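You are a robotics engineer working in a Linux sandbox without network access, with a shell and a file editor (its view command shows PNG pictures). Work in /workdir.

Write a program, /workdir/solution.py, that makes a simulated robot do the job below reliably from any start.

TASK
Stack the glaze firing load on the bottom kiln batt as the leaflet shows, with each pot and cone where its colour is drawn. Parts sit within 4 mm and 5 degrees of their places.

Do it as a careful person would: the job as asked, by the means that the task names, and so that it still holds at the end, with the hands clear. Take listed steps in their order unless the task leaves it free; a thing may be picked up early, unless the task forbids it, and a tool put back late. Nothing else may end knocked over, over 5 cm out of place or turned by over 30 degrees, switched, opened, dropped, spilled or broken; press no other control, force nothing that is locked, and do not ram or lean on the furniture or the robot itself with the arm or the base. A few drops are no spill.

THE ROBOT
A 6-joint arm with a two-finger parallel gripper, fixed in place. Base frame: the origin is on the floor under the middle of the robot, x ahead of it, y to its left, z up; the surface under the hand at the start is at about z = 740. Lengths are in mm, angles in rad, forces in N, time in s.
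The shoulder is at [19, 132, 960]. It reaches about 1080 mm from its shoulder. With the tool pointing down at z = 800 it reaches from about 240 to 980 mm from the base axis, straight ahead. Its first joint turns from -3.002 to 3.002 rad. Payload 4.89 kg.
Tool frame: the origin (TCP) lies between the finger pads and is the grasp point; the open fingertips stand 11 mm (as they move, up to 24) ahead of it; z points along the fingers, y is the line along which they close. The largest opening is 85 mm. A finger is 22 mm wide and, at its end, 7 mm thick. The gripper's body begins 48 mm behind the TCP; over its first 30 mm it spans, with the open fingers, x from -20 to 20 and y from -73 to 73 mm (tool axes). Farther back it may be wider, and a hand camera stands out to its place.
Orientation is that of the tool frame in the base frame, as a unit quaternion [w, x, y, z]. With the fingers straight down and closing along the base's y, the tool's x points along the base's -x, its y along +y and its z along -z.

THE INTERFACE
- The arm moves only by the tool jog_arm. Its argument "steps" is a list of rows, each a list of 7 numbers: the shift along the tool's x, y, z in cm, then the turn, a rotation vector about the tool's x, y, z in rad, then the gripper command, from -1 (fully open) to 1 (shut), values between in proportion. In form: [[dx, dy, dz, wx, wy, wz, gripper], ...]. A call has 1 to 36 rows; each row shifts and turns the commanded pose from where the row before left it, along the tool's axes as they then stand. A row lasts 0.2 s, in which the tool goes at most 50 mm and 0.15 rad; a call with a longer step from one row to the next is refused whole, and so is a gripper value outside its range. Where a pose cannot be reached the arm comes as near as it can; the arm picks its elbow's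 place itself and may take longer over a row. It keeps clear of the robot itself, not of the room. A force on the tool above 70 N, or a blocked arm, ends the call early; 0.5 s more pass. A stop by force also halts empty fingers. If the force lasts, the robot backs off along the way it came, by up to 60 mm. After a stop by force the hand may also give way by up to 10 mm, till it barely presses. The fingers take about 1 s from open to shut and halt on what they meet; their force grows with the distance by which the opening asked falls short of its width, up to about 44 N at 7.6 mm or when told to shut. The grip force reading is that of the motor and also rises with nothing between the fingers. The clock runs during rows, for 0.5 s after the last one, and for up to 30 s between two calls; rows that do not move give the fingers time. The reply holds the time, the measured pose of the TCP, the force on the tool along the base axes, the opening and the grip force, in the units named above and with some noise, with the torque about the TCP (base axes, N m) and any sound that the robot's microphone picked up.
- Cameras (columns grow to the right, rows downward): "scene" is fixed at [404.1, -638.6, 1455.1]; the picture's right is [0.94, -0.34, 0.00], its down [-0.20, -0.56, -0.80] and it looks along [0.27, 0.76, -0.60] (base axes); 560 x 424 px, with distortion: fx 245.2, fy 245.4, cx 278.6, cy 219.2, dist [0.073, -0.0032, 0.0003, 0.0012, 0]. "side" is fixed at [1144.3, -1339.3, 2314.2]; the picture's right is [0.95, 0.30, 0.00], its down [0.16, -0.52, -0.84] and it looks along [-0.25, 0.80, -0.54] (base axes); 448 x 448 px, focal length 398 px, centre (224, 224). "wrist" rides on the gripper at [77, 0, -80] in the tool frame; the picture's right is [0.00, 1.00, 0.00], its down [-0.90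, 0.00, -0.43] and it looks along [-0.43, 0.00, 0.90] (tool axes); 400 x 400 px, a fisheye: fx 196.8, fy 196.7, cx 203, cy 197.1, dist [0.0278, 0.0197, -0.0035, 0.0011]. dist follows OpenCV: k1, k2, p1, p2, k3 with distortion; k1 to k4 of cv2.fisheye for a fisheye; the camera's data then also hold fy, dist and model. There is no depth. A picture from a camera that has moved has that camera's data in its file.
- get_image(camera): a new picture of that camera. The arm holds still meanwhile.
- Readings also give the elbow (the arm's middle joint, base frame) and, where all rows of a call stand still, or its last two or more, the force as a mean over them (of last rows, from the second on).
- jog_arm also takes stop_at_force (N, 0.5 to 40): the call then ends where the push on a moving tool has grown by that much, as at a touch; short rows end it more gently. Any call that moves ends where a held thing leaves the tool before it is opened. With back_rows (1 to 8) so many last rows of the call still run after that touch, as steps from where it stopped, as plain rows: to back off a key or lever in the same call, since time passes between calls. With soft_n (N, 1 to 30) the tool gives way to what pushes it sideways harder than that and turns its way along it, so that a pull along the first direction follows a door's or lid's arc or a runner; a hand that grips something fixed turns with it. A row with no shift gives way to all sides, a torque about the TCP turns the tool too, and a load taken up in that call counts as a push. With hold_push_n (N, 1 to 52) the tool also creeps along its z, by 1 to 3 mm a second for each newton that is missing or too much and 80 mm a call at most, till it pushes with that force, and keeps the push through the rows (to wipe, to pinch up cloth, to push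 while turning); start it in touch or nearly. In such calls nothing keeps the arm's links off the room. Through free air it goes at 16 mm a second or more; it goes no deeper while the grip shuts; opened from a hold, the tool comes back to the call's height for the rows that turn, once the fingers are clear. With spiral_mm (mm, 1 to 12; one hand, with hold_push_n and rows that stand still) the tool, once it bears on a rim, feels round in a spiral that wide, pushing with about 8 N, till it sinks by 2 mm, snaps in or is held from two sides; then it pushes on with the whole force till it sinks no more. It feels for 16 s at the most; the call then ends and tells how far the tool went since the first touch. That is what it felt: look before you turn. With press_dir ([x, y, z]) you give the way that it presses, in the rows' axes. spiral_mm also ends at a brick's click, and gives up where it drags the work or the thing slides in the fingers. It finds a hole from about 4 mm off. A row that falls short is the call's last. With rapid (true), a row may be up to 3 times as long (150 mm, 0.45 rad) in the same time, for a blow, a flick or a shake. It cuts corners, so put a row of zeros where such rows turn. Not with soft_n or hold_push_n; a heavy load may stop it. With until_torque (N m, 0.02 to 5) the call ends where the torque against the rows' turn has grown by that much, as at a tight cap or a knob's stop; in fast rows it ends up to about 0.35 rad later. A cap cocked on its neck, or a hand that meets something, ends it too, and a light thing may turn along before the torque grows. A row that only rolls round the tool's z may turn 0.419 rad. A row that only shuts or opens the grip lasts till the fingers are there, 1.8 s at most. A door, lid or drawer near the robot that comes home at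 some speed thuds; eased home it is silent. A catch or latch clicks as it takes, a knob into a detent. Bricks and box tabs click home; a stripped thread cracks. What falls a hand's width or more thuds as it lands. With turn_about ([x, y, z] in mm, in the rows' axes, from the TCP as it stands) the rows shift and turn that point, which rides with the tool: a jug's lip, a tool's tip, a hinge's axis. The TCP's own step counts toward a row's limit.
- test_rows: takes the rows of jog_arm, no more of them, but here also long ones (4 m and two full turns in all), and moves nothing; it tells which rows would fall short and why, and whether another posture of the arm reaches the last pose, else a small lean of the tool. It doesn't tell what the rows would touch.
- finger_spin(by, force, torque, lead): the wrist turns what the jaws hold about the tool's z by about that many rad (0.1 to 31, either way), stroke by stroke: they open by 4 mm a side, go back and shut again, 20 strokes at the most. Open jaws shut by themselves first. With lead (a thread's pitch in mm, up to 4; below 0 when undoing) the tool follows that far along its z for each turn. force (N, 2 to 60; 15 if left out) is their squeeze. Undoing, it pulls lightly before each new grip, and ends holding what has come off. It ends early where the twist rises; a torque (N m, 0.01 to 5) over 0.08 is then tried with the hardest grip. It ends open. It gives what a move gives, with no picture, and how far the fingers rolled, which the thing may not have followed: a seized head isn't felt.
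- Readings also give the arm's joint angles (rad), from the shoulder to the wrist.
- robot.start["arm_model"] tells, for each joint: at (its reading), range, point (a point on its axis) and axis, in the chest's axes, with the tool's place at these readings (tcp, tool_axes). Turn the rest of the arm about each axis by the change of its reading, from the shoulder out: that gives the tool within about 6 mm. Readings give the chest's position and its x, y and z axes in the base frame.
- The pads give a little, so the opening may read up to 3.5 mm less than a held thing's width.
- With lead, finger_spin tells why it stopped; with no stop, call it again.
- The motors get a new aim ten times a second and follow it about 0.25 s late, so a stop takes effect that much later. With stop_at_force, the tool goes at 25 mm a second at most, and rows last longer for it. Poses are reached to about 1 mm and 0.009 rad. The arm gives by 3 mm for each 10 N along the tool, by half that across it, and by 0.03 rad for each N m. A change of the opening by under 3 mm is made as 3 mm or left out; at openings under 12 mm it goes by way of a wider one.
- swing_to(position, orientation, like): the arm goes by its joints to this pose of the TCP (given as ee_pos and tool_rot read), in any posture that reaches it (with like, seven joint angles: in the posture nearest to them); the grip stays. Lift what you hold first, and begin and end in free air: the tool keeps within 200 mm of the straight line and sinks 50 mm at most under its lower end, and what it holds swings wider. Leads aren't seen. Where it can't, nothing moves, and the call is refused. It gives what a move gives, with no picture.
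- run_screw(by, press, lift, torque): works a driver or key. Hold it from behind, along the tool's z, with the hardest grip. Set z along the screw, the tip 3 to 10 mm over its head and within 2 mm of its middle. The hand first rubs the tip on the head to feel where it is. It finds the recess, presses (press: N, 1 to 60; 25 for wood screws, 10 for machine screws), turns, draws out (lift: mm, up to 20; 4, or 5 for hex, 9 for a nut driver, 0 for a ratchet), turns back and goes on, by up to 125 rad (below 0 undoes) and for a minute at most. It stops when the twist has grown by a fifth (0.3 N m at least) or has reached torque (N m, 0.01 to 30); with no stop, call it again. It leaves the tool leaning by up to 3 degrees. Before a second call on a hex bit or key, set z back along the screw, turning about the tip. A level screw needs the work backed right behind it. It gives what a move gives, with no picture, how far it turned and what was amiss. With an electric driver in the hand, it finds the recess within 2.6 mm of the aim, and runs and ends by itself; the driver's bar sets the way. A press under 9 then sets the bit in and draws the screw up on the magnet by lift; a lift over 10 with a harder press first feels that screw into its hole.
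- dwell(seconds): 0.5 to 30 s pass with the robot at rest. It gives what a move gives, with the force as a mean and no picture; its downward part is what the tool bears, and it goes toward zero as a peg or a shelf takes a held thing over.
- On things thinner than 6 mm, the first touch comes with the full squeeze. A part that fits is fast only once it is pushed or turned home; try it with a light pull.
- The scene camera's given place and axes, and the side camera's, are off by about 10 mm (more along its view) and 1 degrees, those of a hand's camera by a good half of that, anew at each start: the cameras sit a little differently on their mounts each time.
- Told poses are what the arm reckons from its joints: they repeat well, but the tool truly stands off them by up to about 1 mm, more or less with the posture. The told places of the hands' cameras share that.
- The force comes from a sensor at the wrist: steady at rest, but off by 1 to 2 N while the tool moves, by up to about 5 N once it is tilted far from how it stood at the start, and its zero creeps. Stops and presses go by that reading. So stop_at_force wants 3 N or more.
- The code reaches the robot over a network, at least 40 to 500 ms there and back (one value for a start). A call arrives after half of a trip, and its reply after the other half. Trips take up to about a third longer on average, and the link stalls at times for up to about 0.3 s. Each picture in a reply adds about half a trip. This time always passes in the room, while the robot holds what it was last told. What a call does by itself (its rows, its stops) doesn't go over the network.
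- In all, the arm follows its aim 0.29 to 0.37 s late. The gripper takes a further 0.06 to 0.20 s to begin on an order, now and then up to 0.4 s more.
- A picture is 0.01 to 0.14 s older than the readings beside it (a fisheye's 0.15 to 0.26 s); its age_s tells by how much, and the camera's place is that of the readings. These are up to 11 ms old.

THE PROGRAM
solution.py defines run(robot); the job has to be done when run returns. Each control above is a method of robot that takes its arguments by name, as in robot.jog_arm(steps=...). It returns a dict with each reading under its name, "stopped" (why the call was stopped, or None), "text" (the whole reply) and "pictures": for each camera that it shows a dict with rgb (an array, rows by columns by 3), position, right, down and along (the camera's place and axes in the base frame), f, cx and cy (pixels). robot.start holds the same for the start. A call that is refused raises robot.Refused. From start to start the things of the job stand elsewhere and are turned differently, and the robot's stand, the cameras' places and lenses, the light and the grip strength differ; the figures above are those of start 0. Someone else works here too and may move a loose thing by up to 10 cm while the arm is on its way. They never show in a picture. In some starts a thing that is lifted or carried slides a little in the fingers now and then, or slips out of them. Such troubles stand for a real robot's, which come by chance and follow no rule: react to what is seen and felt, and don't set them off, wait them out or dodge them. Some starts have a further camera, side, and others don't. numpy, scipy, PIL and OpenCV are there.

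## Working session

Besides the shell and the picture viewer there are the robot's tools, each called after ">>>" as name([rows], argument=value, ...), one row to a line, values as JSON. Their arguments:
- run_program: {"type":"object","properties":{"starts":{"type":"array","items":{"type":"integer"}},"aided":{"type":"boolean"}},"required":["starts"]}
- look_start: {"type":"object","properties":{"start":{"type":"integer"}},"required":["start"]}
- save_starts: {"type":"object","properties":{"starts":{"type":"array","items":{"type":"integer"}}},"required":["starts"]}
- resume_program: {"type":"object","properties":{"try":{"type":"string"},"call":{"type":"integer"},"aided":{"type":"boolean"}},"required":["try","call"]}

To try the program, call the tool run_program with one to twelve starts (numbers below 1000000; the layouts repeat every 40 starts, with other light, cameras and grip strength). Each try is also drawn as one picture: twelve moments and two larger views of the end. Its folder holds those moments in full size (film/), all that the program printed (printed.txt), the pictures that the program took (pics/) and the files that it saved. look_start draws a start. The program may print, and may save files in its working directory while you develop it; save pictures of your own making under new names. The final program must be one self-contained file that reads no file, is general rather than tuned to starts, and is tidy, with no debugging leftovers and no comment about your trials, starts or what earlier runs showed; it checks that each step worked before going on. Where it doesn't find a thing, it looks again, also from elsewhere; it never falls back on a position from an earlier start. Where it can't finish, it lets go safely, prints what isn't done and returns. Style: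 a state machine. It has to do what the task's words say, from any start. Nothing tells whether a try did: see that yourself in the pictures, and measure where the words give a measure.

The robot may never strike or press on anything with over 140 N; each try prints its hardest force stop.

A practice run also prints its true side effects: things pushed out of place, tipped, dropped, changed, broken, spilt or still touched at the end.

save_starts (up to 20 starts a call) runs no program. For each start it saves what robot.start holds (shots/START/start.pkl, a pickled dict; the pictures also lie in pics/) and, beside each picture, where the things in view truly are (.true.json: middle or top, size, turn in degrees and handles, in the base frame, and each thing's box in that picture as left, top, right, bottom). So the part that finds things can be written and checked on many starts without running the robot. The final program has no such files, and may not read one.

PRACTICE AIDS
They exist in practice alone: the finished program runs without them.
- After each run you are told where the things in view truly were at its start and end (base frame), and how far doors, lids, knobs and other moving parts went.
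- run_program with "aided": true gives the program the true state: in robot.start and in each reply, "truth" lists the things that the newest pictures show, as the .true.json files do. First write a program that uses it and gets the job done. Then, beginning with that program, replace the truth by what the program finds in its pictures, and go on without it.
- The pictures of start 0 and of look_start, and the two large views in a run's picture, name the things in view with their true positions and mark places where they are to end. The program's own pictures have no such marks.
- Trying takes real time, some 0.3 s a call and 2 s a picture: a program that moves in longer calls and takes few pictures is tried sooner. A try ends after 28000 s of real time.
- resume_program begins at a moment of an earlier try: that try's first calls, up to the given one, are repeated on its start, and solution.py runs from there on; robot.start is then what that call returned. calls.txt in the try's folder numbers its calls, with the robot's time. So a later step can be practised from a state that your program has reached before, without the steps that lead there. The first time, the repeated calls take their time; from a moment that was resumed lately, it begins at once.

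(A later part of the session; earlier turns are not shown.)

```bash
cd /workdir; cat src/c_parts.py; cat src/h_plan.py
```

```text
from b_shape import *
# ---------------------------------------------------------------- the parts
# Each part's frame lies in the middle of its underside; y points to the back of the drawings.

BOARD_Z = TABLE_Z + 9.0
BATT_THICK, SHELF_THICK, HOLDER_THICK = 12.0, 8.0, 16.0
PROP_HEIGHT, SETTER_FLOOR, HOLDER_FLOOR, CONE_SIDE = 65.5, 5.0, 4.0, 15.76
SETTER_SPOTS = [(-60.0, 32.0), (0.0, -36.0), (60.0, 32.0)]
STUD_SPOTS = [(0.0, 58.0), (-88.0, -58.0), (88.0, -58.0)]
SHELF_POT_SPOTS = [(-66.0, 36.0), (66.0, 36.0)]
FINGER_HOLES = [(-27.0, 0.0), (27.0, 0.0)]
HOLDER_SPOT = (0.0, -48.0)
CONE_SPOTS = [(-36.0, 0.0), (0.0, 0.0), (36.0, 0.0)]

BOARD = Shape([box(-124, 124, -159, 159, 0, BOARD_Z - TABLE_Z)], spacing=10.0)
BATTENS = Shape([box(x - 5, x + 5, -70, 70, -20, 0) for x in (-70, 70)], spacing=4.0)
RACK = Shape([box(-76, 76, -14, 14, 0, 11)], spacing=4.0)
BATT = Shape([box(-110, 110, -80, 80, 0, BATT_THICK)],
             [(ring(30.75, BATT_THICK, spot, 48), PRINT, FLAT) for spot in SETTER_SPOTS], 5.0)
SHELF = Shape([box(-105, 105, -75, 75, 0, SHELF_THICK)],
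              [(ring(20.75, SHELF_THICK, spot), PRINT, FLAT) for spot in SHELF_POT_SPOTS]
              + [(rectangle(-55.7, 55.7, -65.7, -30.3, SHELF_THICK), PRINT, FLAT)]
              + [(ring(15.5, SHELF_THICK, spot), CREASE, FLAT) for spot in FINGER_HOLES]
              + [(ring(6.5, SHELF_THICK, spot, 20), CREASE, FLAT) for spot in STUD_SPOTS], 4.0)
SETTER = Shape([turned((25.4, 0), (25.6, 10.8))],
               [(ring(21.4, 10.3), CREASE, NEAR_SIDE), (ring(19.55, 6.8), PRINT, INNER_WALL)])
POT = Shape([turned((15.4, 0), (21.5, 35.5)), turned((23, 34), (23, 43.3))], [(ring(20, 44.2), CREASE, FLAT)])
STEM = Shape([turned((13, 0), (13, PROP_HEIGHT))])
SPIGOT = Shape([turned((5.5, PROP_HEIGHT - 1), (5.4, 70.5), (3.8, 73), count=18)])
PROP = Shape(STEM.pieces + SPIGOT.pieces, [(ring(7, 0, count=18), CREASE, FLAT)])
HOLDER = Shape([box(-52, 52, -14, 14, 0, HOLDER_THICK)],
               [(ring(9.7, HOLDER_THICK, spot, 24), CREASE, FLAT) for spot in CONE_SPOTS])
CONE = Shape([turned((9.1, 0), (9.1, 26), (3.8, 58), count=3, phase=-np.pi / 2)], spacing=2.0)

# For the parts that bear others in hollows: what goes in, and where it stands.
HOLLOWS = {HOLDER: (CONE, [(*spot, HOLDER_FLOOR) for spot in CONE_SPOTS]), SETTER: (POT, [(0, 0, SETTER_FLOOR)])}

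# The leaflet's frame lies in the middle of its lower edge, with y up the page and z out of it.
LEAFLET_SLOPE = np.radians(60.0)
LEAFLET = Shape([box(-210, 210, 0, 302, -2, 0),
                 [(x, y, z) for x in (-208, 208) for y, z in ((3, -3), (200, -3), (72, -130))],
                 [(x, y, z) for x in (-210, 210) for y, z in ((0, -3), (2, -2), (97, -170), (99, -169))]],
                [(rectangle(x0, x1, y0, y1, 0), PRINT, FLAT) for x0, x1, y0, y1 in (
                    (-201, 201, 8.3, 270.5), (-201, 201, 95.5, 183.5), (-100.5, 100.5, 95.5, 270.5),
                    (0, 201, 8.3, 270.5))], 8.0)

# To the leaflet's right, this job's stretch of the bench ends and another's things stand. The arm keeps out of there.
FENCE = Shape([box(580, 700, -130, 380, 0, 265)], spacing=12.0)


class Rest:
    """A way for a part to lie.

    The headings differ in bulk and are searched for; the turns, added to them, only show in the edges.
    """

    def __init__(self, shape, turn, headings, turns):
        self.R, self.middle = rot(turn), shape.middle
        self.lift = -(shape.corners @ self.R[2]).min()
        self.headings, self.turns = headings, turns

    def pose(self, yaw, floor=0.0):
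        """The part's pose with its middle over the origin."""
        R = rot_z(yaw) @ self.R
        return Pose(R, [*(-R @ self.middle)[:2], floor + self.lift])

    def like(self, pose, floor):
        """The pose of this sort that is most like the given one."""
        axis = 0 if abs(self.R[2, 2]) > 0.9 else 2
        yaw = np.arctan2(*pose.R[1::-1, axis]) - np.arctan2(*self.R[1::-1, axis])
        return self.pose(yaw, floor).shifted(pose.to_world(self.middle) * LEVEL_PART)


class Kind:
    """A sort of part: its shape, the ways it may lie (the proper one first) and its symmetry about z."""

    def __init__(self, name, shape, period, rests):
        self.name, self.shape, self.period = name, shape, period
        self.rests = [Rest(shape, *rest) for rest in rests]


ONE_WAY, BOTH_WAYS, HALF_TURN, FULL_TURN = [0.0], [0.0, np.pi], np.arange(12) * np.pi / 12, np.arange(36) * np.pi / 18
UPRIGHT, ON_SIDE, OVERTURNED, ROUND = (0, 0, 0), (np.pi / 2, 0, 0), (np.pi, 0, 0), 0.0
BOARDS = Kind("board", BOARD, np.pi, [(UPRIGHT, FULL_TURN[:18], ONE_WAY)])
BATTS = Kind("batt", BATT, 2 * np.pi, [(UPRIGHT, FULL_TURN[:18], BOTH_WAYS)])
SHELVES = Kind("shelf", SHELF, 2 * np.pi, [(UPRIGHT, FULL_TURN[:18], BOTH_WAYS)])
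SETTERS = Kind("setter", SETTER, ROUND, [(UPRIGHT, ONE_WAY, ONE_WAY), (OVERTURNED, ONE_WAY, ONE_WAY)])
POTS = Kind("pot", POT, ROUND, [(UPRIGHT, ONE_WAY, ONE_WAY), ((1.35, 0, 0), ONE_WAY, FULL_TURN[::6]),
                                (OVERTURNED, ONE_WAY, ONE_WAY)])
PROPS = Kind("prop", PROP, ROUND, [(UPRIGHT, ONE_WAY, ONE_WAY), (ON_SIDE, HALF_TURN, BOTH_WAYS)])
HOLDERS = Kind("holder", HOLDER, np.pi, [(UPRIGHT, HALF_TURN, ONE_WAY), (ON_SIDE, HALF_TURN, BOTH_WAYS),
                                         (OVERTURNED, HALF_TURN, ONE_WAY)])
CONES = Kind("cone", CONE, 2 * np.pi / 3, [(UPRIGHT, ONE_WAY, HALF_TURN[:8:2]),
                                           ((-np.pi / 2, 0, 0), HALF_TURN, BOTH_WAYS)])
from g_search import *
# ---------------------------------------------------------------- keeping clear


@lru_cache(maxsize=None)
def hand_shape(opening):
    return Shape(hand_pieces(opening), spacing=5.0)


def arm_balls(q):
    """Centres and radii of balls that fill the arm, the gripper's body and the camera."""
    elbow, end, side, wrist, tool = arm_points(q)
    z, link = tool.R[:, 2], unit(wrist - end - WRIST_SIDE * side)
    shoulder, upper_arm = ARM_FOOT + UPPER_ARM_SIDE * side, elbow - ARM_FOOT
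    rods = [(shoulder, shoulder + 0.75 * upper_arm, (73, 73), 16),
            (shoulder + 0.75 * upper_arm, shoulder + upper_arm, (75, 83), 8),
            (elbow + 15 * side, elbow + 170 * side, (71, 71), 7),
            (elbow + FOREARM_SIDE * side, end + FOREARM_SIDE * side, (69, 67), 18),
            (end, end + WRIST_SIDE * side, (60, 58), 7),
            (end + WRIST_SIDE * side - 20 * link, wrist, (58, 58), 7),
            (wrist - 20 * z, tool.p - 110 * z, (58, 44), 8),
            (tool.to_world((80, 0, -92)), tool.to_world((45, 0, -130)), (29, 29), 3)]
    return (np.vstack([np.linspace(a, b, count) for a, b, _, count in rods]),
            np.concatenate([np.linspace(*radii, count) for _, _, radii, count in rods]))


class Room:
    """The things to keep clear of. With slack, the hand and the arm may come that much closer to them."""

    def __init__(self, bodies, slack=0.0):
        skins = [body.pose.to_world(body.shape.skin) for body in bodies]
        self.walls = [body for body in bodies if body.shape in (LEAFLET, FENCE)]
        self.slabs = [body for body in bodies if body.shape.radius > 70 and body not in self.walls]
        self.small = np.vstack([np.zeros((0, 3))] + [skin for skin, body in zip(skins, bodies) if body.shape.radius <= 70])
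        self.cones = [body for body in bodies if body.shape is CONE]
        self.tree, self.slack = cKDTree(np.vstack([np.zeros((1, 3))] + skins)), slack

    def arm_gap(self, q):
        centres, radii = arm_balls(q)
        distances = self.tree.query(centres, distance_upper_bound=125)[0]
        stand = np.maximum(np.hypot(centres[:, 0], centres[:, 1]) - STAND_RADIUS, centres[:, 2] - STAND_TOP)
        return float((np.min([distances, stand, centres[:, 2] - TABLE_Z], axis=0) - radii).min())

    def gaps(self, body):
        """A body's distance from small things, from the leaflet or the fence, and from slabs or the table."""
        near = self.small[np.abs(self.small - body.centre).max(1) < body.shape.radius + 15]
        skin = body.pose.to_world(body.shape.skin)
        low = skin[skin[:, 2] < max([TABLE_Z] + [slab.top for slab in self.slabs]) + 25]
        return (body.gap(near).min(initial=40.0),
                min([40.0] + [wall.gap(skin).min() for wall in self.walls if wall.gap(body.centre) < body.shape.radius + 40]),
                min([skin[:, 2].min() - TABLE_Z] + [slab.gap(low).min(initial=40.0) for slab in self.slabs]))

    def tightness(self, tool, opening):
        """A cost for having the hand there: infinite if that is out of reach or touches something."""
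        q = joints_for(tool, 0.03 * self.slack)
        arm = -np.inf if q is None else self.arm_gap(q) + self.slack
        if arm < 3:
            return np.inf
        hand = Body(hand_shape(round(opening)), tool)
        small, wall, slab = np.add(self.gaps(hand), self.slack)
        if small < 2 or wall < 5 or slab < 1:
            return np.inf
        cone = min([40.0] + [hand.gap(cone.pose.to_world(CONE.frame)).min() for cone in self.cones
                             if np.linalg.norm(cone.centre - tool.p) < 90])
        return (2.0 * np.exp(-(small - 2) / 4) + 3.0 * np.exp(-(cone - 2) / 2.5) + 0.3 * np.exp(-slab)
                + 2.0 * np.exp(-(min(arm, wall) - 3) / 7) + 2.0 * np.exp(-(q[2] - JOINT_LOW[2]) / 0.15)
                + 0.5 * np.exp(-(JOINT_HIGH[5] - abs(q[5])) / 0.1))

    def column(self, tool, opening):
        """The cost of coming straight down to a pose."""
        cost = 0.0
        for rise in (0, 18, 45, 80):
            cost = max(cost, self.tightness(tool.shifted(rise * UP), opening))
            if cost == np.inf:
                break
        return cost


# ---------------------------------------------------------------- choosing a grip

EVERY_WAY = np.radians(np.arange(0, 360, 15))
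LEANS = np.radians([0, 8, 16, 24, 32, 40, 50, 60, 75, 90, 105, 120, 135, 150, 180])
LET_GO, CONE_LET_GO = 12.0, 7.5

# A way to set the pads on a part, at a height and a place along the hand's heading. That spot lies at a depth
# from the fingertips or, without a depth, as high as their lowest corner and by toe towards that corner.
Way = namedtuple("Way", "cost height depth place toe", defaults=(None, 0.0, 7.0))

# For each kind: the headings of the hand, its greatest lean, the width, and the ways.
GRIPS = {
    SETTERS: (EVERY_WAY, 0.9, 51.0, [Way(0.0, 2.0), Way(0.8, 4.5), Way(0.5, 2.0, toe=0.0), Way(1.5, 2.0, toe=-7.0)]),
    POTS: (EVERY_WAY, np.pi, 46.0, [Way(0.0, 39, 12), Way(0.5, 39, 6)]),
    PROPS: (EVERY_WAY, np.pi, 26.0, [Way(0.0, 48, 14), Way(0.3, 48, 5), Way(0.6, 57, 8), Way(0.8, 34, 5)]),
    SHELVES: (np.radians([90, 270]), 0.3, 31.5, [Way(0.0, -5.0, toe=0.0), Way(1.0, 1.5, toe=0.0)]),
    HOLDERS: (BOTH_WAYS, 0.9, 28.0, [Way(0.0, 2.0), Way(1.0, 6.0), Way(2.0, 9.5)]
              + [Way(abs(place - 6) / 20, 2.0, place=place) for place in (-42, -32, -18, 18, 32, 42)]),
    CONES: (np.radians([0, 60, 120, 180, 240, 300]), 0.9, 13.5, [Way(0.0, 15.0, toe=4.0), Way(1.0, 19.0)]),
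}


class Grip:
    """A way to hold a part: hold is the part's pose in the tool frame.

    A rough grip only serves to put a part where it can be taken properly; it is given in a frame on the floor that
    the part lies on. Its fingers may come askew and turn the part about the upright as they shut.
    """

    def __init__(self, kind, yaw, lean, way, skew=0.0, floor=None):
        self.width, self.rough, self.skew = GRIPS[kind][2], floor is not None, abs(skew)
        self.opening = (self.width + 22 * abs(np.sin(skew))) / np.cos(skew) + LET_GO + 2
        self.let_go = self.opening if self.rough else self.width + (CONE_LET_GO if kind is CONES else LET_GO)
        self.cost = way.cost + 1.2 * min(abs(lean), 1.0) ** 1.5 + 2 * abs(skew) + 2 * self.rough
        self.cost += 4 * max(-lean, 0) * (kind is CONES and not self.rough)
        self.sort = (way, lean) if kind.period == ROUND else (way, lean, yaw)
        R, tip = tool_rotation(yaw, lean), fingertip(self.width)
        spot = way.place * heading(yaw * (not self.rough)) + way.height * UP
        if kind is CONES and not self.rough:
            spot += 2.25 * np.cos(3 * yaw) * heading(yaw - np.pi / 2)
        if way.depth is None:
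            pad = R @ (way.toe * np.clip(lean / 0.45, -1, 1), 0, tip - 4)
            pad[2] = min((R @ (x, 0, tip))[2] for x in (-11, 11))
        else:
            pad = R @ (0, 0, tip - way.depth)
        tool, floor = Pose(R, spot - pad), floor or Pose()
        self.hold, self.approach = (floor @ tool).inv(), floor @ tool.turned((0, 0, skew), spot)


@lru_cache(maxsize=None)
def grips_for(kind):
    yaws, most_lean, _, ways = GRIPS[kind]
    leans = [sign * lean for lean in LEANS if lean <= most_lean for sign in ((1, -1) if 0 < lean < np.pi else (1,))]
    return [Grip(kind, *choice) for choice in product(yaws, leans, ways)]


@lru_cache(maxsize=None)
def rough_grips_for(kind):
    """For a far holder, and for a lying cone, which the pads' corners take just above the floor."""
    skews = np.radians([0, 15, -15, 28, -28, 38, -38])
    if kind is CONES:
        faces = [Pose(np.column_stack([UP, np.cross(UP, down), -down]), 4.55 * down)
                 for down in map(heading, np.radians([90, 210, 330]))]
        ways = [Way(abs(place - 21) / 12, 1.3, place=place, toe=11.0) for place in (13, 21, 28, 35)]
        leans = np.radians([0, 22, -22, 35, -35, 45, -45, 55, -55])
        return [Grip(kind, *choice) for choice in product(BOTH_WAYS, leans, ways, skews, faces)]
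    ways = [Way(abs(place) / 25, 2.0, place=place) for place in (-42, -30, -15, 0, 15, 30, 42)]
    choices = product(BOTH_WAYS, np.radians([24, -24, 34, -34, 44, -44]), ways, skews)
    return [Grip(kind, yaw, lean, way, skew, Pose()) for yaw, lean, way, skew in choices
            if kind is HOLDERS and abs(way.place) + 26 * abs(np.sin(skew)) < 50]


def equivalents(kind, pose):
    """The poses in which a part of this kind would look the same."""
    turns = EVERY_WAY if kind.period == ROUND else np.arange(0, 2 * np.pi - 0.1, kind.period)
    return [pose @ flat_pose(0, 0, 0, turn) for turn in turns]


def levelled(part):
    """The part's pose; a round one is spun till its y axis lies level."""
    if part.kind.period != ROUND or part.pose.tilt < 0.05:
        return part.pose
    up = part.pose.R[2]
    return part.pose @ flat_pose(0, 0, 0, np.arctan2(up[1], up[0]))


def handy(tool):
    """Whether the fingers point downward and close about level."""
    return tool.R[2, 2] < -0.4 and abs(tool.R[2, 1]) < 0.6


def best_setting(kind, goal, grip, room, hold=None, roll=0.0):
    """The cheapest tool pose that puts a part in this grip at the goal, as (cost, tool)."""
    best = (np.inf, None)
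    tools = [pose @ (hold or grip.hold).inv() for pose in equivalents(kind, goal)]
    joints = [joints_for(tool, 0.03 * room.slack) if handy(tool) else None for tool in tools]
    options = [(0.15 * abs(q[5] - roll), tool) for q, tool in zip(joints, tools) if q is not None]
    for cost, tool in sorted(options, key=cost_of):
        if cost + 0.1 < best[0]:
            best = min(best, (cost + room.column(tool, grip.let_go), tool), key=cost_of)
    return best


def can_shut(part, grip, tool, room):
    """Whether the fingers, which reach farther as they shut, and the part that they turn keep clear of the room."""
    if any(room.tightness(tool, opening) == np.inf for opening in (grip.width, (grip.width + grip.opening) / 2)):
        return False
    before, after = (min(room.gaps(Body(part.shape, pose.shifted(3 * UP)))) for pose in (part.pose, tool @ grip.hold))
    return not grip.skew or after > min(1, before - 1)


def plan_move(part, goals, grips, others, shunned=()):
    """The cheapest grip that takes the part and sets it at one of the goals, which are given with their costs.

    Returns (cost, grip, tool at the part, goal).
    """
    here, pose = Room(others if part.kind is SHELVES else [*others, part]), levelled(part)
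    there, shutting = Room([other for other in others if not rides_on(other, part)]), Room(others, 1.0)
    options, settings, best = [], {}, (np.inf, None, None, None)
    for grip in grips:
        tool = pose @ grip.approach
        if handy(tool) and joints_for(tool) is not None:
            options.append((grip.cost + 3 * abs(tool.R[2, 1]) + 1.5 * shunned.count(grip), grip, tool))
    for cost, grip, tool in sorted(options, key=cost_of):
        if cost + 0.8 * min(map(cost_of, settings.values()), default=0.0) + 0.15 > best[0]:
            break
        if cost + settings.get(grip.sort, [0.0])[0] < best[0]:
            cost += here.column(tool, grip.opening)
            if cost < best[0] and can_shut(part, grip, tool, shutting):
                if grip.sort not in settings:
                    settings[grip.sort] = min([(extra + best_setting(part.kind, goal, grip, there)[0], goal)
                                               for extra, goal in goals], key=cost_of, default=(np.inf, None))
                best = min(best, (cost + settings[grip.sort][0], grip, tool, settings[grip.sort][1]), key=cost_of)
    return best


# ---------------------------------------------------------------- dragging a holder that is too far for a grip

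# The shut fingertips in a holder's end hole or pressed on its end; spot is where their lowest edge lies in its frame.
Hook = namedtuple("Hook", "spot opening hold", defaults=(1.0, None))
HOOK_PLAY = 3.0
DRAW_TURNS, DRAW_LENGTHS = np.radians([0, 25, -25, 50, -50, 75, -75, 100, -100]), (12, 20, 30, 40, 55, 70, 90)


def hooks_for(part, x, room):
    """The ways to set the fingertips at the hole at x, as (cost, tightness, hook, tool); the cheapest first."""
    options, hole = [], part.pose.to_world((x, 0, HOLDER_THICK))
    out, up = azimuth_of(hole), part.pose.R[:, 2]
    spots = [(0.0, hole - 5 * up), (1.0, hole - 2 * up - 4.5 * heading(out)), (1.6, hole + x / 2.9 * part.pose.R[:, 0])]
    for (cost, spot), turn, lean, back in product(spots, np.arange(-0.5, 0.6, 0.125), np.arange(0.45, 0.9, 0.08), BOTH_WAYS):
        R = tool_rotation(out + turn + back, lean, out + turn)
        edge = min((R @ (side, 0, fingertip(0)) for side in (-11, 11)), key=lambda corner: corner[2])
        tool = Pose(R, spot - edge)
        options.append((cost + abs(turn) + abs(lean - 0.6), room.column(tool, 0), Hook(part.pose.to_local(spot)), tool))
    return sorted((option for option in options if option[1] < np.inf), key=lambda option: sum(option[:2]))


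def trailed(pose, x, draw, length):
    """Where a holder gets to when it is drawn by the hole at x, if it trails like a cart of that length."""
    for _ in range(10):
        hook = pose.to_world((x, 0, 0)) + draw / 10
        axis = np.sign(x) * (hook - pose.to_world((x - np.sign(x) * length, 0, 0)))
        pose = flat_pose(*hook, np.arctan2(axis[1], axis[0])) @ flat_pose(-x, 0, 0)
    return pose


def hardness(pose, room):
    """A quick measure of how hard it is to take a holder that lies there. Where no grip fits, it goes by the reach."""
    best = 8 + max(reach_of(pose.p) - 850, 0) / 10
    for grip in grips_for(HOLDERS)[::2]:
        if grip.cost < best:
            best = min(best, grip.cost + room.tightness(pose @ grip.approach, grip.opening))
    return best


def plan_drag(part, others):
    """The cheapest way to draw a holder to where it is easier to take. Returns (cost, hook, tool at the part, goal)."""
    room, options, best = Room(others), [], (np.inf, None, None, None)
    flat = flat_pose(*part.pose.p[:2], BOARD_Z if part.pose.p[2] > TABLE_Z + 3 else TABLE_Z, part.pose.yaw)

    def margins(pose):
        """From small things, from slabs, and of the holder's middle from the edge of its board."""
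        small, _, slab = room.gaps(Body(HOLDER, pose.shifted(3 * UP)))
        return small, slab, max([-40.0] + [-board.beside(pose.p) for board in room.slabs if board.shape is BOARD])

    needed = np.minimum((14, 1, 35), np.subtract(margins(flat), 1))
    hooks = {x: hooks_for(part, x, room) for x, _ in CONE_SPOTS[::2]}
    for x, turn in product(filter(hooks.get, hooks), DRAW_TURNS):
        for length in DRAW_LENGTHS:
            draw = -length * heading(azimuth_of(flat.to_world((x, 0, 0))) + turn)
            goal, *extremes = (trailed(flat, x, draw, cart) for cart in (130, 85, 900))
            left = np.min([margins(pose) for pose in extremes], axis=0)
            if np.any(left < needed):
                break
            pushed = max(-np.sign(x) * draw @ flat.R[:, 0] - 20, 0)
            cost = length / 40 + pushed / 20 + 0.4 * abs(turn) + 2 * np.exp(-left[0] / 5)
            options.append((cost + hardness(goal, room), x, draw, goal))
    for extra, x, draw, goal in sorted(options, key=cost_of):
        for cost, tightness, hook, tool in hooks[x]:
            if extra + cost + 2 * tightness < best[0]:
                way = [room.tightness(pose, 0) for pose in straight(tool, tool.shifted(draw))]
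                cost += 2 * max(tightness, *way, room.column(tool.shifted(draw), 0))
                best = min(best, (extra + cost, hook, tool, goal), key=cost_of)
    return best


# ---------------------------------------------------------------- routes and places to look from

CRUISING_Z = BOARD_Z + 80.0
SIDE_STEPS = np.vstack([ring(35, 10, count=8), ring(80, 20, count=8)])


def swing(a, b):
    """The poses on the way from a to b when all joints turn evenly."""
    first, last = joints_for(a, 0.12), joints_for(b, 0.12)
    count = int(max(apart(a, b)[0] / 18, np.abs(last - first).max() / 0.08)) + 1
    return [arm_points(q)[4] for q in np.linspace(first, last, count + 1)[1:-1]] + [b]


def raised(tool, height):
    """The pose lifted to a height, and drawn in if that is needed to reach it."""
    inward = unit((ARM_FOOT - tool.p) * LEVEL_PART)
    for back in range(0, 260, 20):
        pose = tool.shifted(max(0.0, height - tool.p[2]) * UP + back * inward)
        if joints_for(pose, 0.12) is not None:
            return pose
    return None


def find_route(start, goal, room, opening, load=None):
    """A clear way, as low as may be: up, round by the joints and down, if need be by steps aside. Else None."""

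    def gaps(tool):
        q = joints_for(tool, 0.12)
        if q is None:
            return np.full(4, -np.inf)
        around = room.gaps(Body(hand_shape(round(opening)), tool))
        if load:
            around = np.minimum(around, room.gaps(Body(load[0], tool @ load[1])))
        return np.array([room.arm_gap(q), *around])

    def clear(path):
        return all(np.all(gaps(pose) >= needed) for pose in path)

    def way_up(tool, height, steps):
        for foot in [tool, *map(tool.shifted, steps)]:
            top = raised(foot, height)
            path = top and [tool, *(straight(tool, foot) if foot is not tool else []), *straight(foot, top)]
            if path and clear(path):
                return path
        return None

    needed = np.minimum([8, 15, 15, 15], np.minimum(gaps(start), gaps(goal)) - 1.5)
    hanging = max(tool.p[2] - Body(load[0], tool @ load[1]).bottom for tool in (start, goal)) if load else 24.0
    for steps, lift in product(([], SIDE_STEPS), (0, 30, 60, 100, 160, 240, 330)):
        height = max(min(start.p[2], goal.p[2]), CRUISING_Z + hanging) + lift
        up = way_up(start, height, steps)
        down = up and way_up(goal, height, steps)
        across = down and swing(up[-1], down[-1])
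        if across and clear(across):
            return up[1:] + across + down[-2::-1]
    return None


def vantages(arm, point, distance, bodies, seen_from=(), facing=None):
    """Poses that show a point, from another side than the given eyes did; the best first."""
    room, mount, out = Room(bodies), arm.camera.mount, azimuth_of(point)
    screens = [body for body in bodies if body.gap(point) > 8]
    options = []
    for yaw in EVERY_WAY:
        for lean, towards in ((0, 0), (0.3, out), (0.55, out), (0.35, yaw)):
            R = tool_rotation(yaw, lean, towards)
            for back, farther in ((0, 0), (0, 70), (70, 0), (140, 0), (0, 160)):
                eye = point - R @ mount.R[:, 2] * (distance + farther) - back * heading(out)
                tool = Pose(R, eye - R @ mount.p)
                q = joints_for(tool) if min(eye[2], tool.p[2]) > 865 and reach_of(tool.p) > LEAST_REACH else None
                if q is not None:
                    cost = 0.6 * lean + (back + farther) / 90 + np.abs(q - arm.joints) @ [0.5, 0.3, 0.3, 0.2, 0.3, 0.2]
                    cost += sum(2.5 * np.exp(-(angle_between(eye - point, old - point) / 0.5) ** 2) for old in seen_from)
                    cost += 0 if facing is None else 4 * angle_between(eye - point, facing) ** 2
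                    heapq.heappush(options, (cost, len(options), False, tool, eye))
    while options and options[0][0] < np.inf:
        cost, index, checked, tool, eye = heapq.heappop(options)
        if checked:
            yield tool
        elif not Body(hand_shape(85), tool).hides(point[None], eye, 12)[0]:
            cost += 2 * room.tightness(tool, 85) + 3 * any(body.hides(point[None], eye)[0] for body in screens)
            heapq.heappush(options, (cost, index, True, tool, eye))
```

```bash
cd /workdir; cat src/a_geo.py src/b_shape.py src/i_arm.py; cat build.py
```

```text
import copy
import heapq
from collections import namedtuple
from enum import Enum
from functools import lru_cache
from itertools import islice, product

import cv2
import numpy as np
from scipy import ndimage
from scipy.spatial import ConvexHull, cKDTree
from scipy.spatial.transform import Rotation

# ---------------------------------------------------------------- geometry

UP, LEVEL_PART = np.array([0.0, 0.0, 1.0]), np.array([1.0, 1.0, 0.0])
TABLE_Z = 740.0


def unit(v):
    v = np.asarray(v, float)
    return v / (np.linalg.norm(v, axis=-1, keepdims=True) + 1e-12)


def rot(vector):
    return Rotation.from_rotvec(np.asarray(vector, float)).as_matrix()


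def rotvec(R):
    return Rotation.from_matrix(R).as_rotvec()


def rot_z(angle):
    c, s = np.cos(angle), np.sin(angle)
    return np.array([[c, -s, 0.0], [s, c, 0.0], [0.0, 0.0, 1.0]])


def heading(angle):
    return np.array([np.cos(angle), np.sin(angle), 0.0])


def angle_between(a, b):
    return float(np.arccos(np.clip(unit(a) @ unit(b), -1, 1)))


def cost_of(option):
    return option[0]


def wrap(angle, period=2 * np.pi):
    return (angle + period / 2) % period - period / 2


class Pose:
    """A rigid frame: rotation R and origin p."""

    def __init__(self, R=None, p=(0, 0, 0)):
        self.R = np.eye(3) if R is None else np.asarray(R, float)
        self.p = np.asarray(p, float)

    def __matmul__(self, other):
        return Pose(self.R @ other.R, self.R @ other.p + self.p)

    def inv(self):
        return Pose(self.R.T, -self.R.T @ self.p)

    def to_world(self, points):
        return np.asarray(points, float) @ self.R.T + self.p

    def to_local(self, points):
        return (np.asarray(points, float) - self.p) @ self.R

    def shifted(self, shift):
        return Pose(self.R, self.p + shift)

    def turned(self, vector, pivot):
        """Turned by a rotation vector about a point."""
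        return Pose(rot(vector), pivot) @ self.shifted(-pivot)

    def nudged(self, twist):
        """Shifted by twist[:3] and turned by twist[3:], both in its own axes."""
        return Pose(self.R @ rot(twist[3:]), self.p + self.R @ twist[:3])

    @property
    def yaw(self):
        return float(np.arctan2(self.R[1, 0], self.R[0, 0]))

    @property
    def tilt(self):
        return angle_between(self.R[:, 2], UP)


def between(a, b, share):
    return Pose(a.R @ rot(share * rotvec(a.R.T @ b.R)), a.p + share * (b.p - a.p))


def apart(a, b):
    """The distance and the angle between two poses."""
    return float(np.linalg.norm(a.p - b.p)), float(np.arccos(np.clip((np.trace(a.R.T @ b.R) - 1) / 2, -1, 1)))


def straight(a, b):
    distance, angle = apart(a, b)
    count = int(max(distance / 20, angle / 0.08)) + 1
    return [between(a, b, (index + 1) / count) for index in range(count)]


def flat_pose(x, y, z, yaw=0.0):
    return Pose(rot_z(yaw), (x, y, z))


def tool_rotation(yaw, lean=0.0, lean_yaw=None):
    """Fingers down with the camera looking towards yaw; they lean towards lean_yaw."""
    towards = heading(yaw if lean_yaw is None else lean_yaw)
    return rot(np.cross(towards, UP) * lean) @ rot_z(yaw) @ np.diag([-1.0, 1.0, -1.0])


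# ---------------------------------------------------------------- the arm

ARM_FOOT, STAND_RADIUS, STAND_TOP = np.array([60.0, 0.0, 960.0]), 255.0, 815.0
UPPER_ARM, FOREARM, WRIST_LINK, WRIST_TO_TCP = 425.0, 392.0, 100.0, 242.1
UPPER_ARM_SIDE, FOREARM_SIDE, WRIST_SIDE = 138.0, 7.0, 134.0
LEAST_REACH, MOST_REACH = 320.0, 1130.0
JOINT_LOW = np.array([-2.9, -1.6, 0.22, -1.1, 0.3, -2.98])
JOINT_HIGH = np.array([2.9, 1.9, 2.7, 4.7, 2.84, 2.98])


def reach_of(point):
    return float(np.hypot(*(point - ARM_FOOT)[:2]))


def azimuth_of(point):
    return float(np.arctan2(*(point - ARM_FOOT)[1::-1]))


def joints_for(tool, leeway=0.0):
    """The six joint angles for a tool pose (elbow up), or None if out of reach."""
    z = tool.R[:, 2]
    wrist = tool.p - WRIST_TO_TCP * z - ARM_FOOT
    span = np.hypot(wrist[0], wrist[1])
    if span < WRIST_SIDE + 60:
        return None
    base = np.arctan2(wrist[1], wrist[0]) - np.arcsin(WRIST_SIDE / span)
    out, side = heading(base), heading(base + np.pi / 2)
    link = unit(np.cross(z, side))
    end = wrist - WRIST_LINK * link
    r, h = end @ out, end[2]
    cos_bend = (r * r + h * h - UPPER_ARM ** 2 - FOREARM ** 2) / (2 * UPPER_ARM * FOREARM)
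    if abs(cos_bend) > 1:
        return None
    bend = np.arccos(cos_bend)
    lift = np.arctan2(r, h) - np.arctan2(FOREARM * np.sin(bend), UPPER_ARM + FOREARM * cos_bend)
    pitch = lift + bend + np.arctan2(link[2], link @ out)
    across = np.cross(link, z)
    roll = np.arctan2(np.cross(across, tool.R[:, 1]) @ z, across @ tool.R[:, 1])
    q = np.array([base, lift, bend, wrap(pitch - 1.8) + 1.8, angle_between(side, z), roll])
    return q if np.all(q > JOINT_LOW - leeway) and np.all(q < JOINT_HIGH + leeway) else None


def arm_points(q):
    """Elbow and forearm's end in the arm's plane, its normal, the wrist's centre and the tool."""
    out, side = heading(q[0]), heading(q[0] + np.pi / 2)
    elbow = ARM_FOOT + UPPER_ARM * (np.sin(q[1]) * out + np.cos(q[1]) * UP)
    end = elbow + FOREARM * (np.sin(q[1] + q[2]) * out + np.cos(q[1] + q[2]) * UP)
    rise = q[3] - q[1] - q[2]
    link = np.cos(rise) * out + np.sin(rise) * UP
    wrist = end + WRIST_SIDE * side + WRIST_LINK * link
    z = np.cos(q[4]) * side + np.sin(q[4]) * np.cross(side, link)
    across = np.cross(link, z)
    y = np.cos(q[5]) * across + np.sin(q[5]) * np.cross(z, across)
    tool = Pose(np.column_stack([np.cross(y, z), y, z]), wrist + WRIST_TO_TCP * z)
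    return elbow, end, side, wrist, tool
from a_geo import *
# ---------------------------------------------------------------- shapes

OUTLINE, CREASE, PRINT = 0, 1, 2

# Which way a mark faces, as (outward from its middle, away from the top or bottom face that it lies in).
FLAT, INNER_WALL, NEAR_SIDE = (0, 1), (-1, -0.15), (1, 0.2)


def ring(radius, z, centre=(0.0, 0.0), count=36, phase=0.0):
    a = phase + 2 * np.pi * np.arange(count) / count
    return np.column_stack([centre[0] + radius * np.cos(a), centre[1] + radius * np.sin(a), np.full(count, z)])


def rectangle(x0, x1, y0, y1, z):
    return np.array([[x0, y0, z], [x1, y0, z], [x1, y1, z], [x0, y1, z]], float)


def box(x0, x1, y0, y1, z0, z1):
    return np.vstack([rectangle(x0, x1, y0, y1, z0), rectangle(x0, x1, y0, y1, z1)])


def turned(*profile, **options):
    """The corners of a turned body, from its (radius, height) profile."""
    return np.vstack([ring(radius, z, **options) for radius, z in profile])


def along(a, b, spacing):
    count = max(1, int(round(np.linalg.norm(b - a) / spacing)))
    return a + (b - a) * ((np.arange(count) + 0.5) / count)[:, None]


class Shape:
    """A union of convex pieces, with marks: closed flat lines that are printed or cut on it."""

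    def __init__(self, pieces, marks=(), spacing=3.0):
        self.pieces = [np.asarray(piece, float) for piece in pieces]
        self.corners = np.vstack(self.pieces)
        self.middle = (self.corners.min(0) + self.corners.max(0)) / 2
        self.radius = np.linalg.norm(self.corners - self.middle, axis=1).max()
        self.planes, rows, skin = [], [], []
        random = np.random.default_rng(0)

        def add(a, b, normal_a, normal_b, kind):
            rows.extend([*point, *unit(b - a), *normal_a, *normal_b, kind] for point in along(a, b, spacing))

        for piece in self.pieces:
            hull = ConvexHull(piece)
            normals = hull.equations[:, :3]
            self.planes.append(np.unique(hull.equations.round(4), axis=0))
            triangles = piece[hull.simplices]
            areas = np.linalg.norm(np.cross(*np.diff(triangles, axis=1).swapaxes(0, 1)), axis=1)
            chosen = random.choice(len(areas), int(hull.area / (1.5 * spacing) ** 2), p=areas / areas.sum())
            skin.append((random.dirichlet([1, 1, 1], len(chosen))[..., None] * triangles[chosen]).sum(1))
            for i, neighbours in enumerate(hull.neighbors):
                for j in neighbours[neighbours > i]:
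                    fold = angle_between(normals[i], normals[j])
                    if fold > 0.01:
                        a, b = piece[np.intersect1d(hull.simplices[i], hull.simplices[j])]
                        add(a, b, normals[i], normals[j], CREASE if fold > 0.9 else OUTLINE)
        folds = len(rows)
        for line, kind, (outward, upward) in marks:
            for a, b in zip(line, np.roll(line, -1, 0)):
                face = UP if a[2] > self.middle[2] else -UP
                add(a, b, unit(outward * unit(np.cross(b - a, UP)) + upward * face), face, kind)
        rows, self.folds = np.array(rows), np.arange(len(rows)) < folds
        self.points, self.tangents = rows[:, :3], rows[:, 3:6]
        self.normals_a, self.normals_b, self.kinds = rows[:, 6:9], rows[:, 9:12], rows[:, 12].astype(int)
        self.frame = np.vstack([self.corners, self.points[self.kinds == CREASE]])
        self.skin = np.vstack([self.frame, *skin])
        scatter = random.uniform(self.corners.min(0), self.corners.max(0), (600, 3))
        self.inner = scatter[self.gap(scatter) < -1.0][:80]

    def gap(self, points):
        """About how far points lie outside the shape (negative inside)."""
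        return np.min([(points @ planes[:, :3].T + planes[:, 3]).max(-1) for planes in self.planes], axis=0)

    def roof(self, up):
        """The inner points, raised to just under the surface."""
        points = self.inner[:, None] + np.arange(0, 2 * self.radius, 2.0)[:, None] * up
        return points[np.arange(len(points)), (self.gap(points) < 0).cumsum(1).argmax(1)]

    def hides(self, points, eye, swell=-0.3):
        """Whether the shape stands between the points and the eye."""
        hidden = np.zeros(len(points), bool)
        for planes in self.planes:
            start = points @ planes[:, :3].T + planes[:, 3] - swell
            slope = (eye - points) @ planes[:, :3].T + 1e-9
            t = -start / slope
            hidden |= np.where(slope < 0, t, 0).max(1, initial=0) < np.where(slope > 0, t, 1).min(1, initial=1)
        return hidden

    def contour(self, eye):
        """The edge points seen from the eye, their tangents, outward directions and kinds."""
        sight = eye - self.points
        front_a, front_b = (self.normals_a * sight).sum(1) > 0, (self.normals_b * sight).sum(1) > 0
        outline = (front_a != front_b) & self.folds
        keep = np.nonzero(outline | (front_a & front_b & (self.kinds != OUTLINE)))[0]
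        if len(self.planes) > 1:
            keep = keep[~self.hides(self.points[keep], eye)]
        return (self.points[keep], self.tangents[keep], (self.normals_a + self.normals_b)[keep],
                np.where(outline[keep], OUTLINE, self.kinds[keep]))


class Body:
    """A shape at a pose, with how far a fit may move it and how well the last fit went."""

    sunk = -np.inf

    def __init__(self, shape, pose, give=None, colour=None):
        self.shape, self.pose, self.give, self.colour = shape, pose, give, colour
        self.support = self.match = 0.0
        self.seen = 0

    @property
    def centre(self):
        return self.pose.to_world(self.shape.middle)

    @property
    def bottom(self):
        return self.pose.p[2] + (self.shape.corners @ self.pose.R[2]).min()

    @property
    def top(self):
        return self.pose.p[2] + (self.shape.corners @ self.pose.R[2]).max()

    def gap(self, points):
        return self.shape.gap(self.pose.to_local(points))

    def beside(self, point):
        """How far a point lies outside the footprint of a level slab (negative inside)."""
        return (np.abs(self.pose.to_local(point)) - self.shape.corners.max(0))[:2].max()

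    def hides(self, points, eye, swell=-0.3):
        return self.shape.hides(self.pose.to_local(points), self.pose.to_local(eye), swell)
from h_plan import *
# ---------------------------------------------------------------- driving the robot


class Trouble(Exception):
    """A move or a check did not work out."""


class Arm:
    """The robot's controls, in terms of tool poses and openings."""

    def __init__(self, robot):
        self.robot, self.opening = robot, 85.0
        self.read(robot.start)
        self.camera = Camera(robot.start["pictures"]["wrist"], self.tool)

    def read(self, reply):
        self.tool = Pose(rotation_of(reply["tool_rot"]), reply["ee_pos"])
        self.joints = np.delete(reply["joint angles"], 2)
        self.width, self.stopped = float(reply["width"]), reply.get("stopped")
        self.leant = "leant on" in reply.get("text", "")
        self.force, self.grip_force = np.array(reply["ft_force"], float), float(reply["finger_force"])  #dev

    def jog(self, poses, still=0, **options):
        """Go through the poses, one a row. Returns why the arm stopped early, or None."""
        poses, command = [*poses, *[poses[-1]] * still], float(np.clip(1 - 2 * self.opening / 85, -1, 1))
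        for first in range(0, len(poses), 36):
            chunk = [self.tool, *poses[first:first + 36]]
            rows = [[*(a.to_local(b.p) / 10).tolist(), *rotvec(a.R.T @ b.R).tolist(), command]
                    for a, b in zip(chunk, chunk[1:])]
            try:
                self.read(self.robot.jog_arm(steps=rows, **options))
            except self.robot.Refused as refusal:
                raise Trouble(f"a move was refused ({refusal})") from refusal
            if self.stopped:
                break
        return self.stopped

    def follow(self, path, pace=1.0, still=3):
        """Run along a path, speeding up and slowing down gently."""
        path = [self.tool, *path]
        rows = np.cumsum([0] + [max(np.divide(apart(a, b), (43 * pace, 0.135 * pace))) + 1e-6
                                for a, b in zip(path, path[1:])])
        count = int(rows[-1]) + 3
        speeds = np.minimum(np.minimum(np.arange(count) + 1, count - np.arange(count)), 3)
        places = np.interp(np.cumsum(speeds) / speeds.sum() * rows[-1], rows, np.arange(len(path)))
        poses = [between(path[int(place)], path[min(int(place) + 1, len(path) - 1)], place % 1) for place in places]
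        if self.jog(poses, still):
            raise Trouble(self.stopped)
        if apart(self.tool, path[-1])[0] > 9:
            raise Trouble("the arm fell short of a pose")

    def line(self, goal, pace=0.6, still=3):
        self.follow(straight(self.tool, goal), pace, still)

    def feel(self, waypoints, force, slow=0.0):
        """Go through waypoints, the last stretch slowly, till the tool meets something. Returns whether it did."""
        poses, end = [], waypoints[-1]
        for a, b in zip([self.tool, *waypoints], waypoints):
            count = int(max(np.divide(apart(a, b), (1.2, 0.01)))) + 1
            poses += [between(a, b, (index + 1) / count) for index in range(count)]
        return bool(self.jog([pose for index, pose in enumerate(poses)
                              if index % 4 == 3 or apart(pose, end)[0] <= slow + 1e-6], stop_at_force=force))

    def set_opening(self, opening):
        if opening != self.opening:
            self.opening = opening
            self.jog([self.tool], 1)

    def look(self):
        picture = self.robot.get_image(camera="wrist")["pictures"]["wrist"]
        self.camera.note(picture, self.tool)
        return View(picture, self.camera, self.width)
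import glob,sys,re
dev = len(sys.argv)<2 or sys.argv[1]!='final'
out=[]
for f in sorted(glob.glob('/workdir/src/[a-z]_*.py')):
    lines=[l for l in open(f).read().split('\n') if not re.match(r'from [a-z]_\w+ import \*',l) and (dev or not l.endswith('#dev'))]
    out.append('\n'.join(lines).strip('\n'))
s='\n\n\n'.join(out)+'\n'
if dev: s+=open('/workdir/dev_tail.py').read()
open('/workdir/solution.py','w').write(s); compile(s,'solution.py','exec'); print(len(s.split('\n')),'lines')
```

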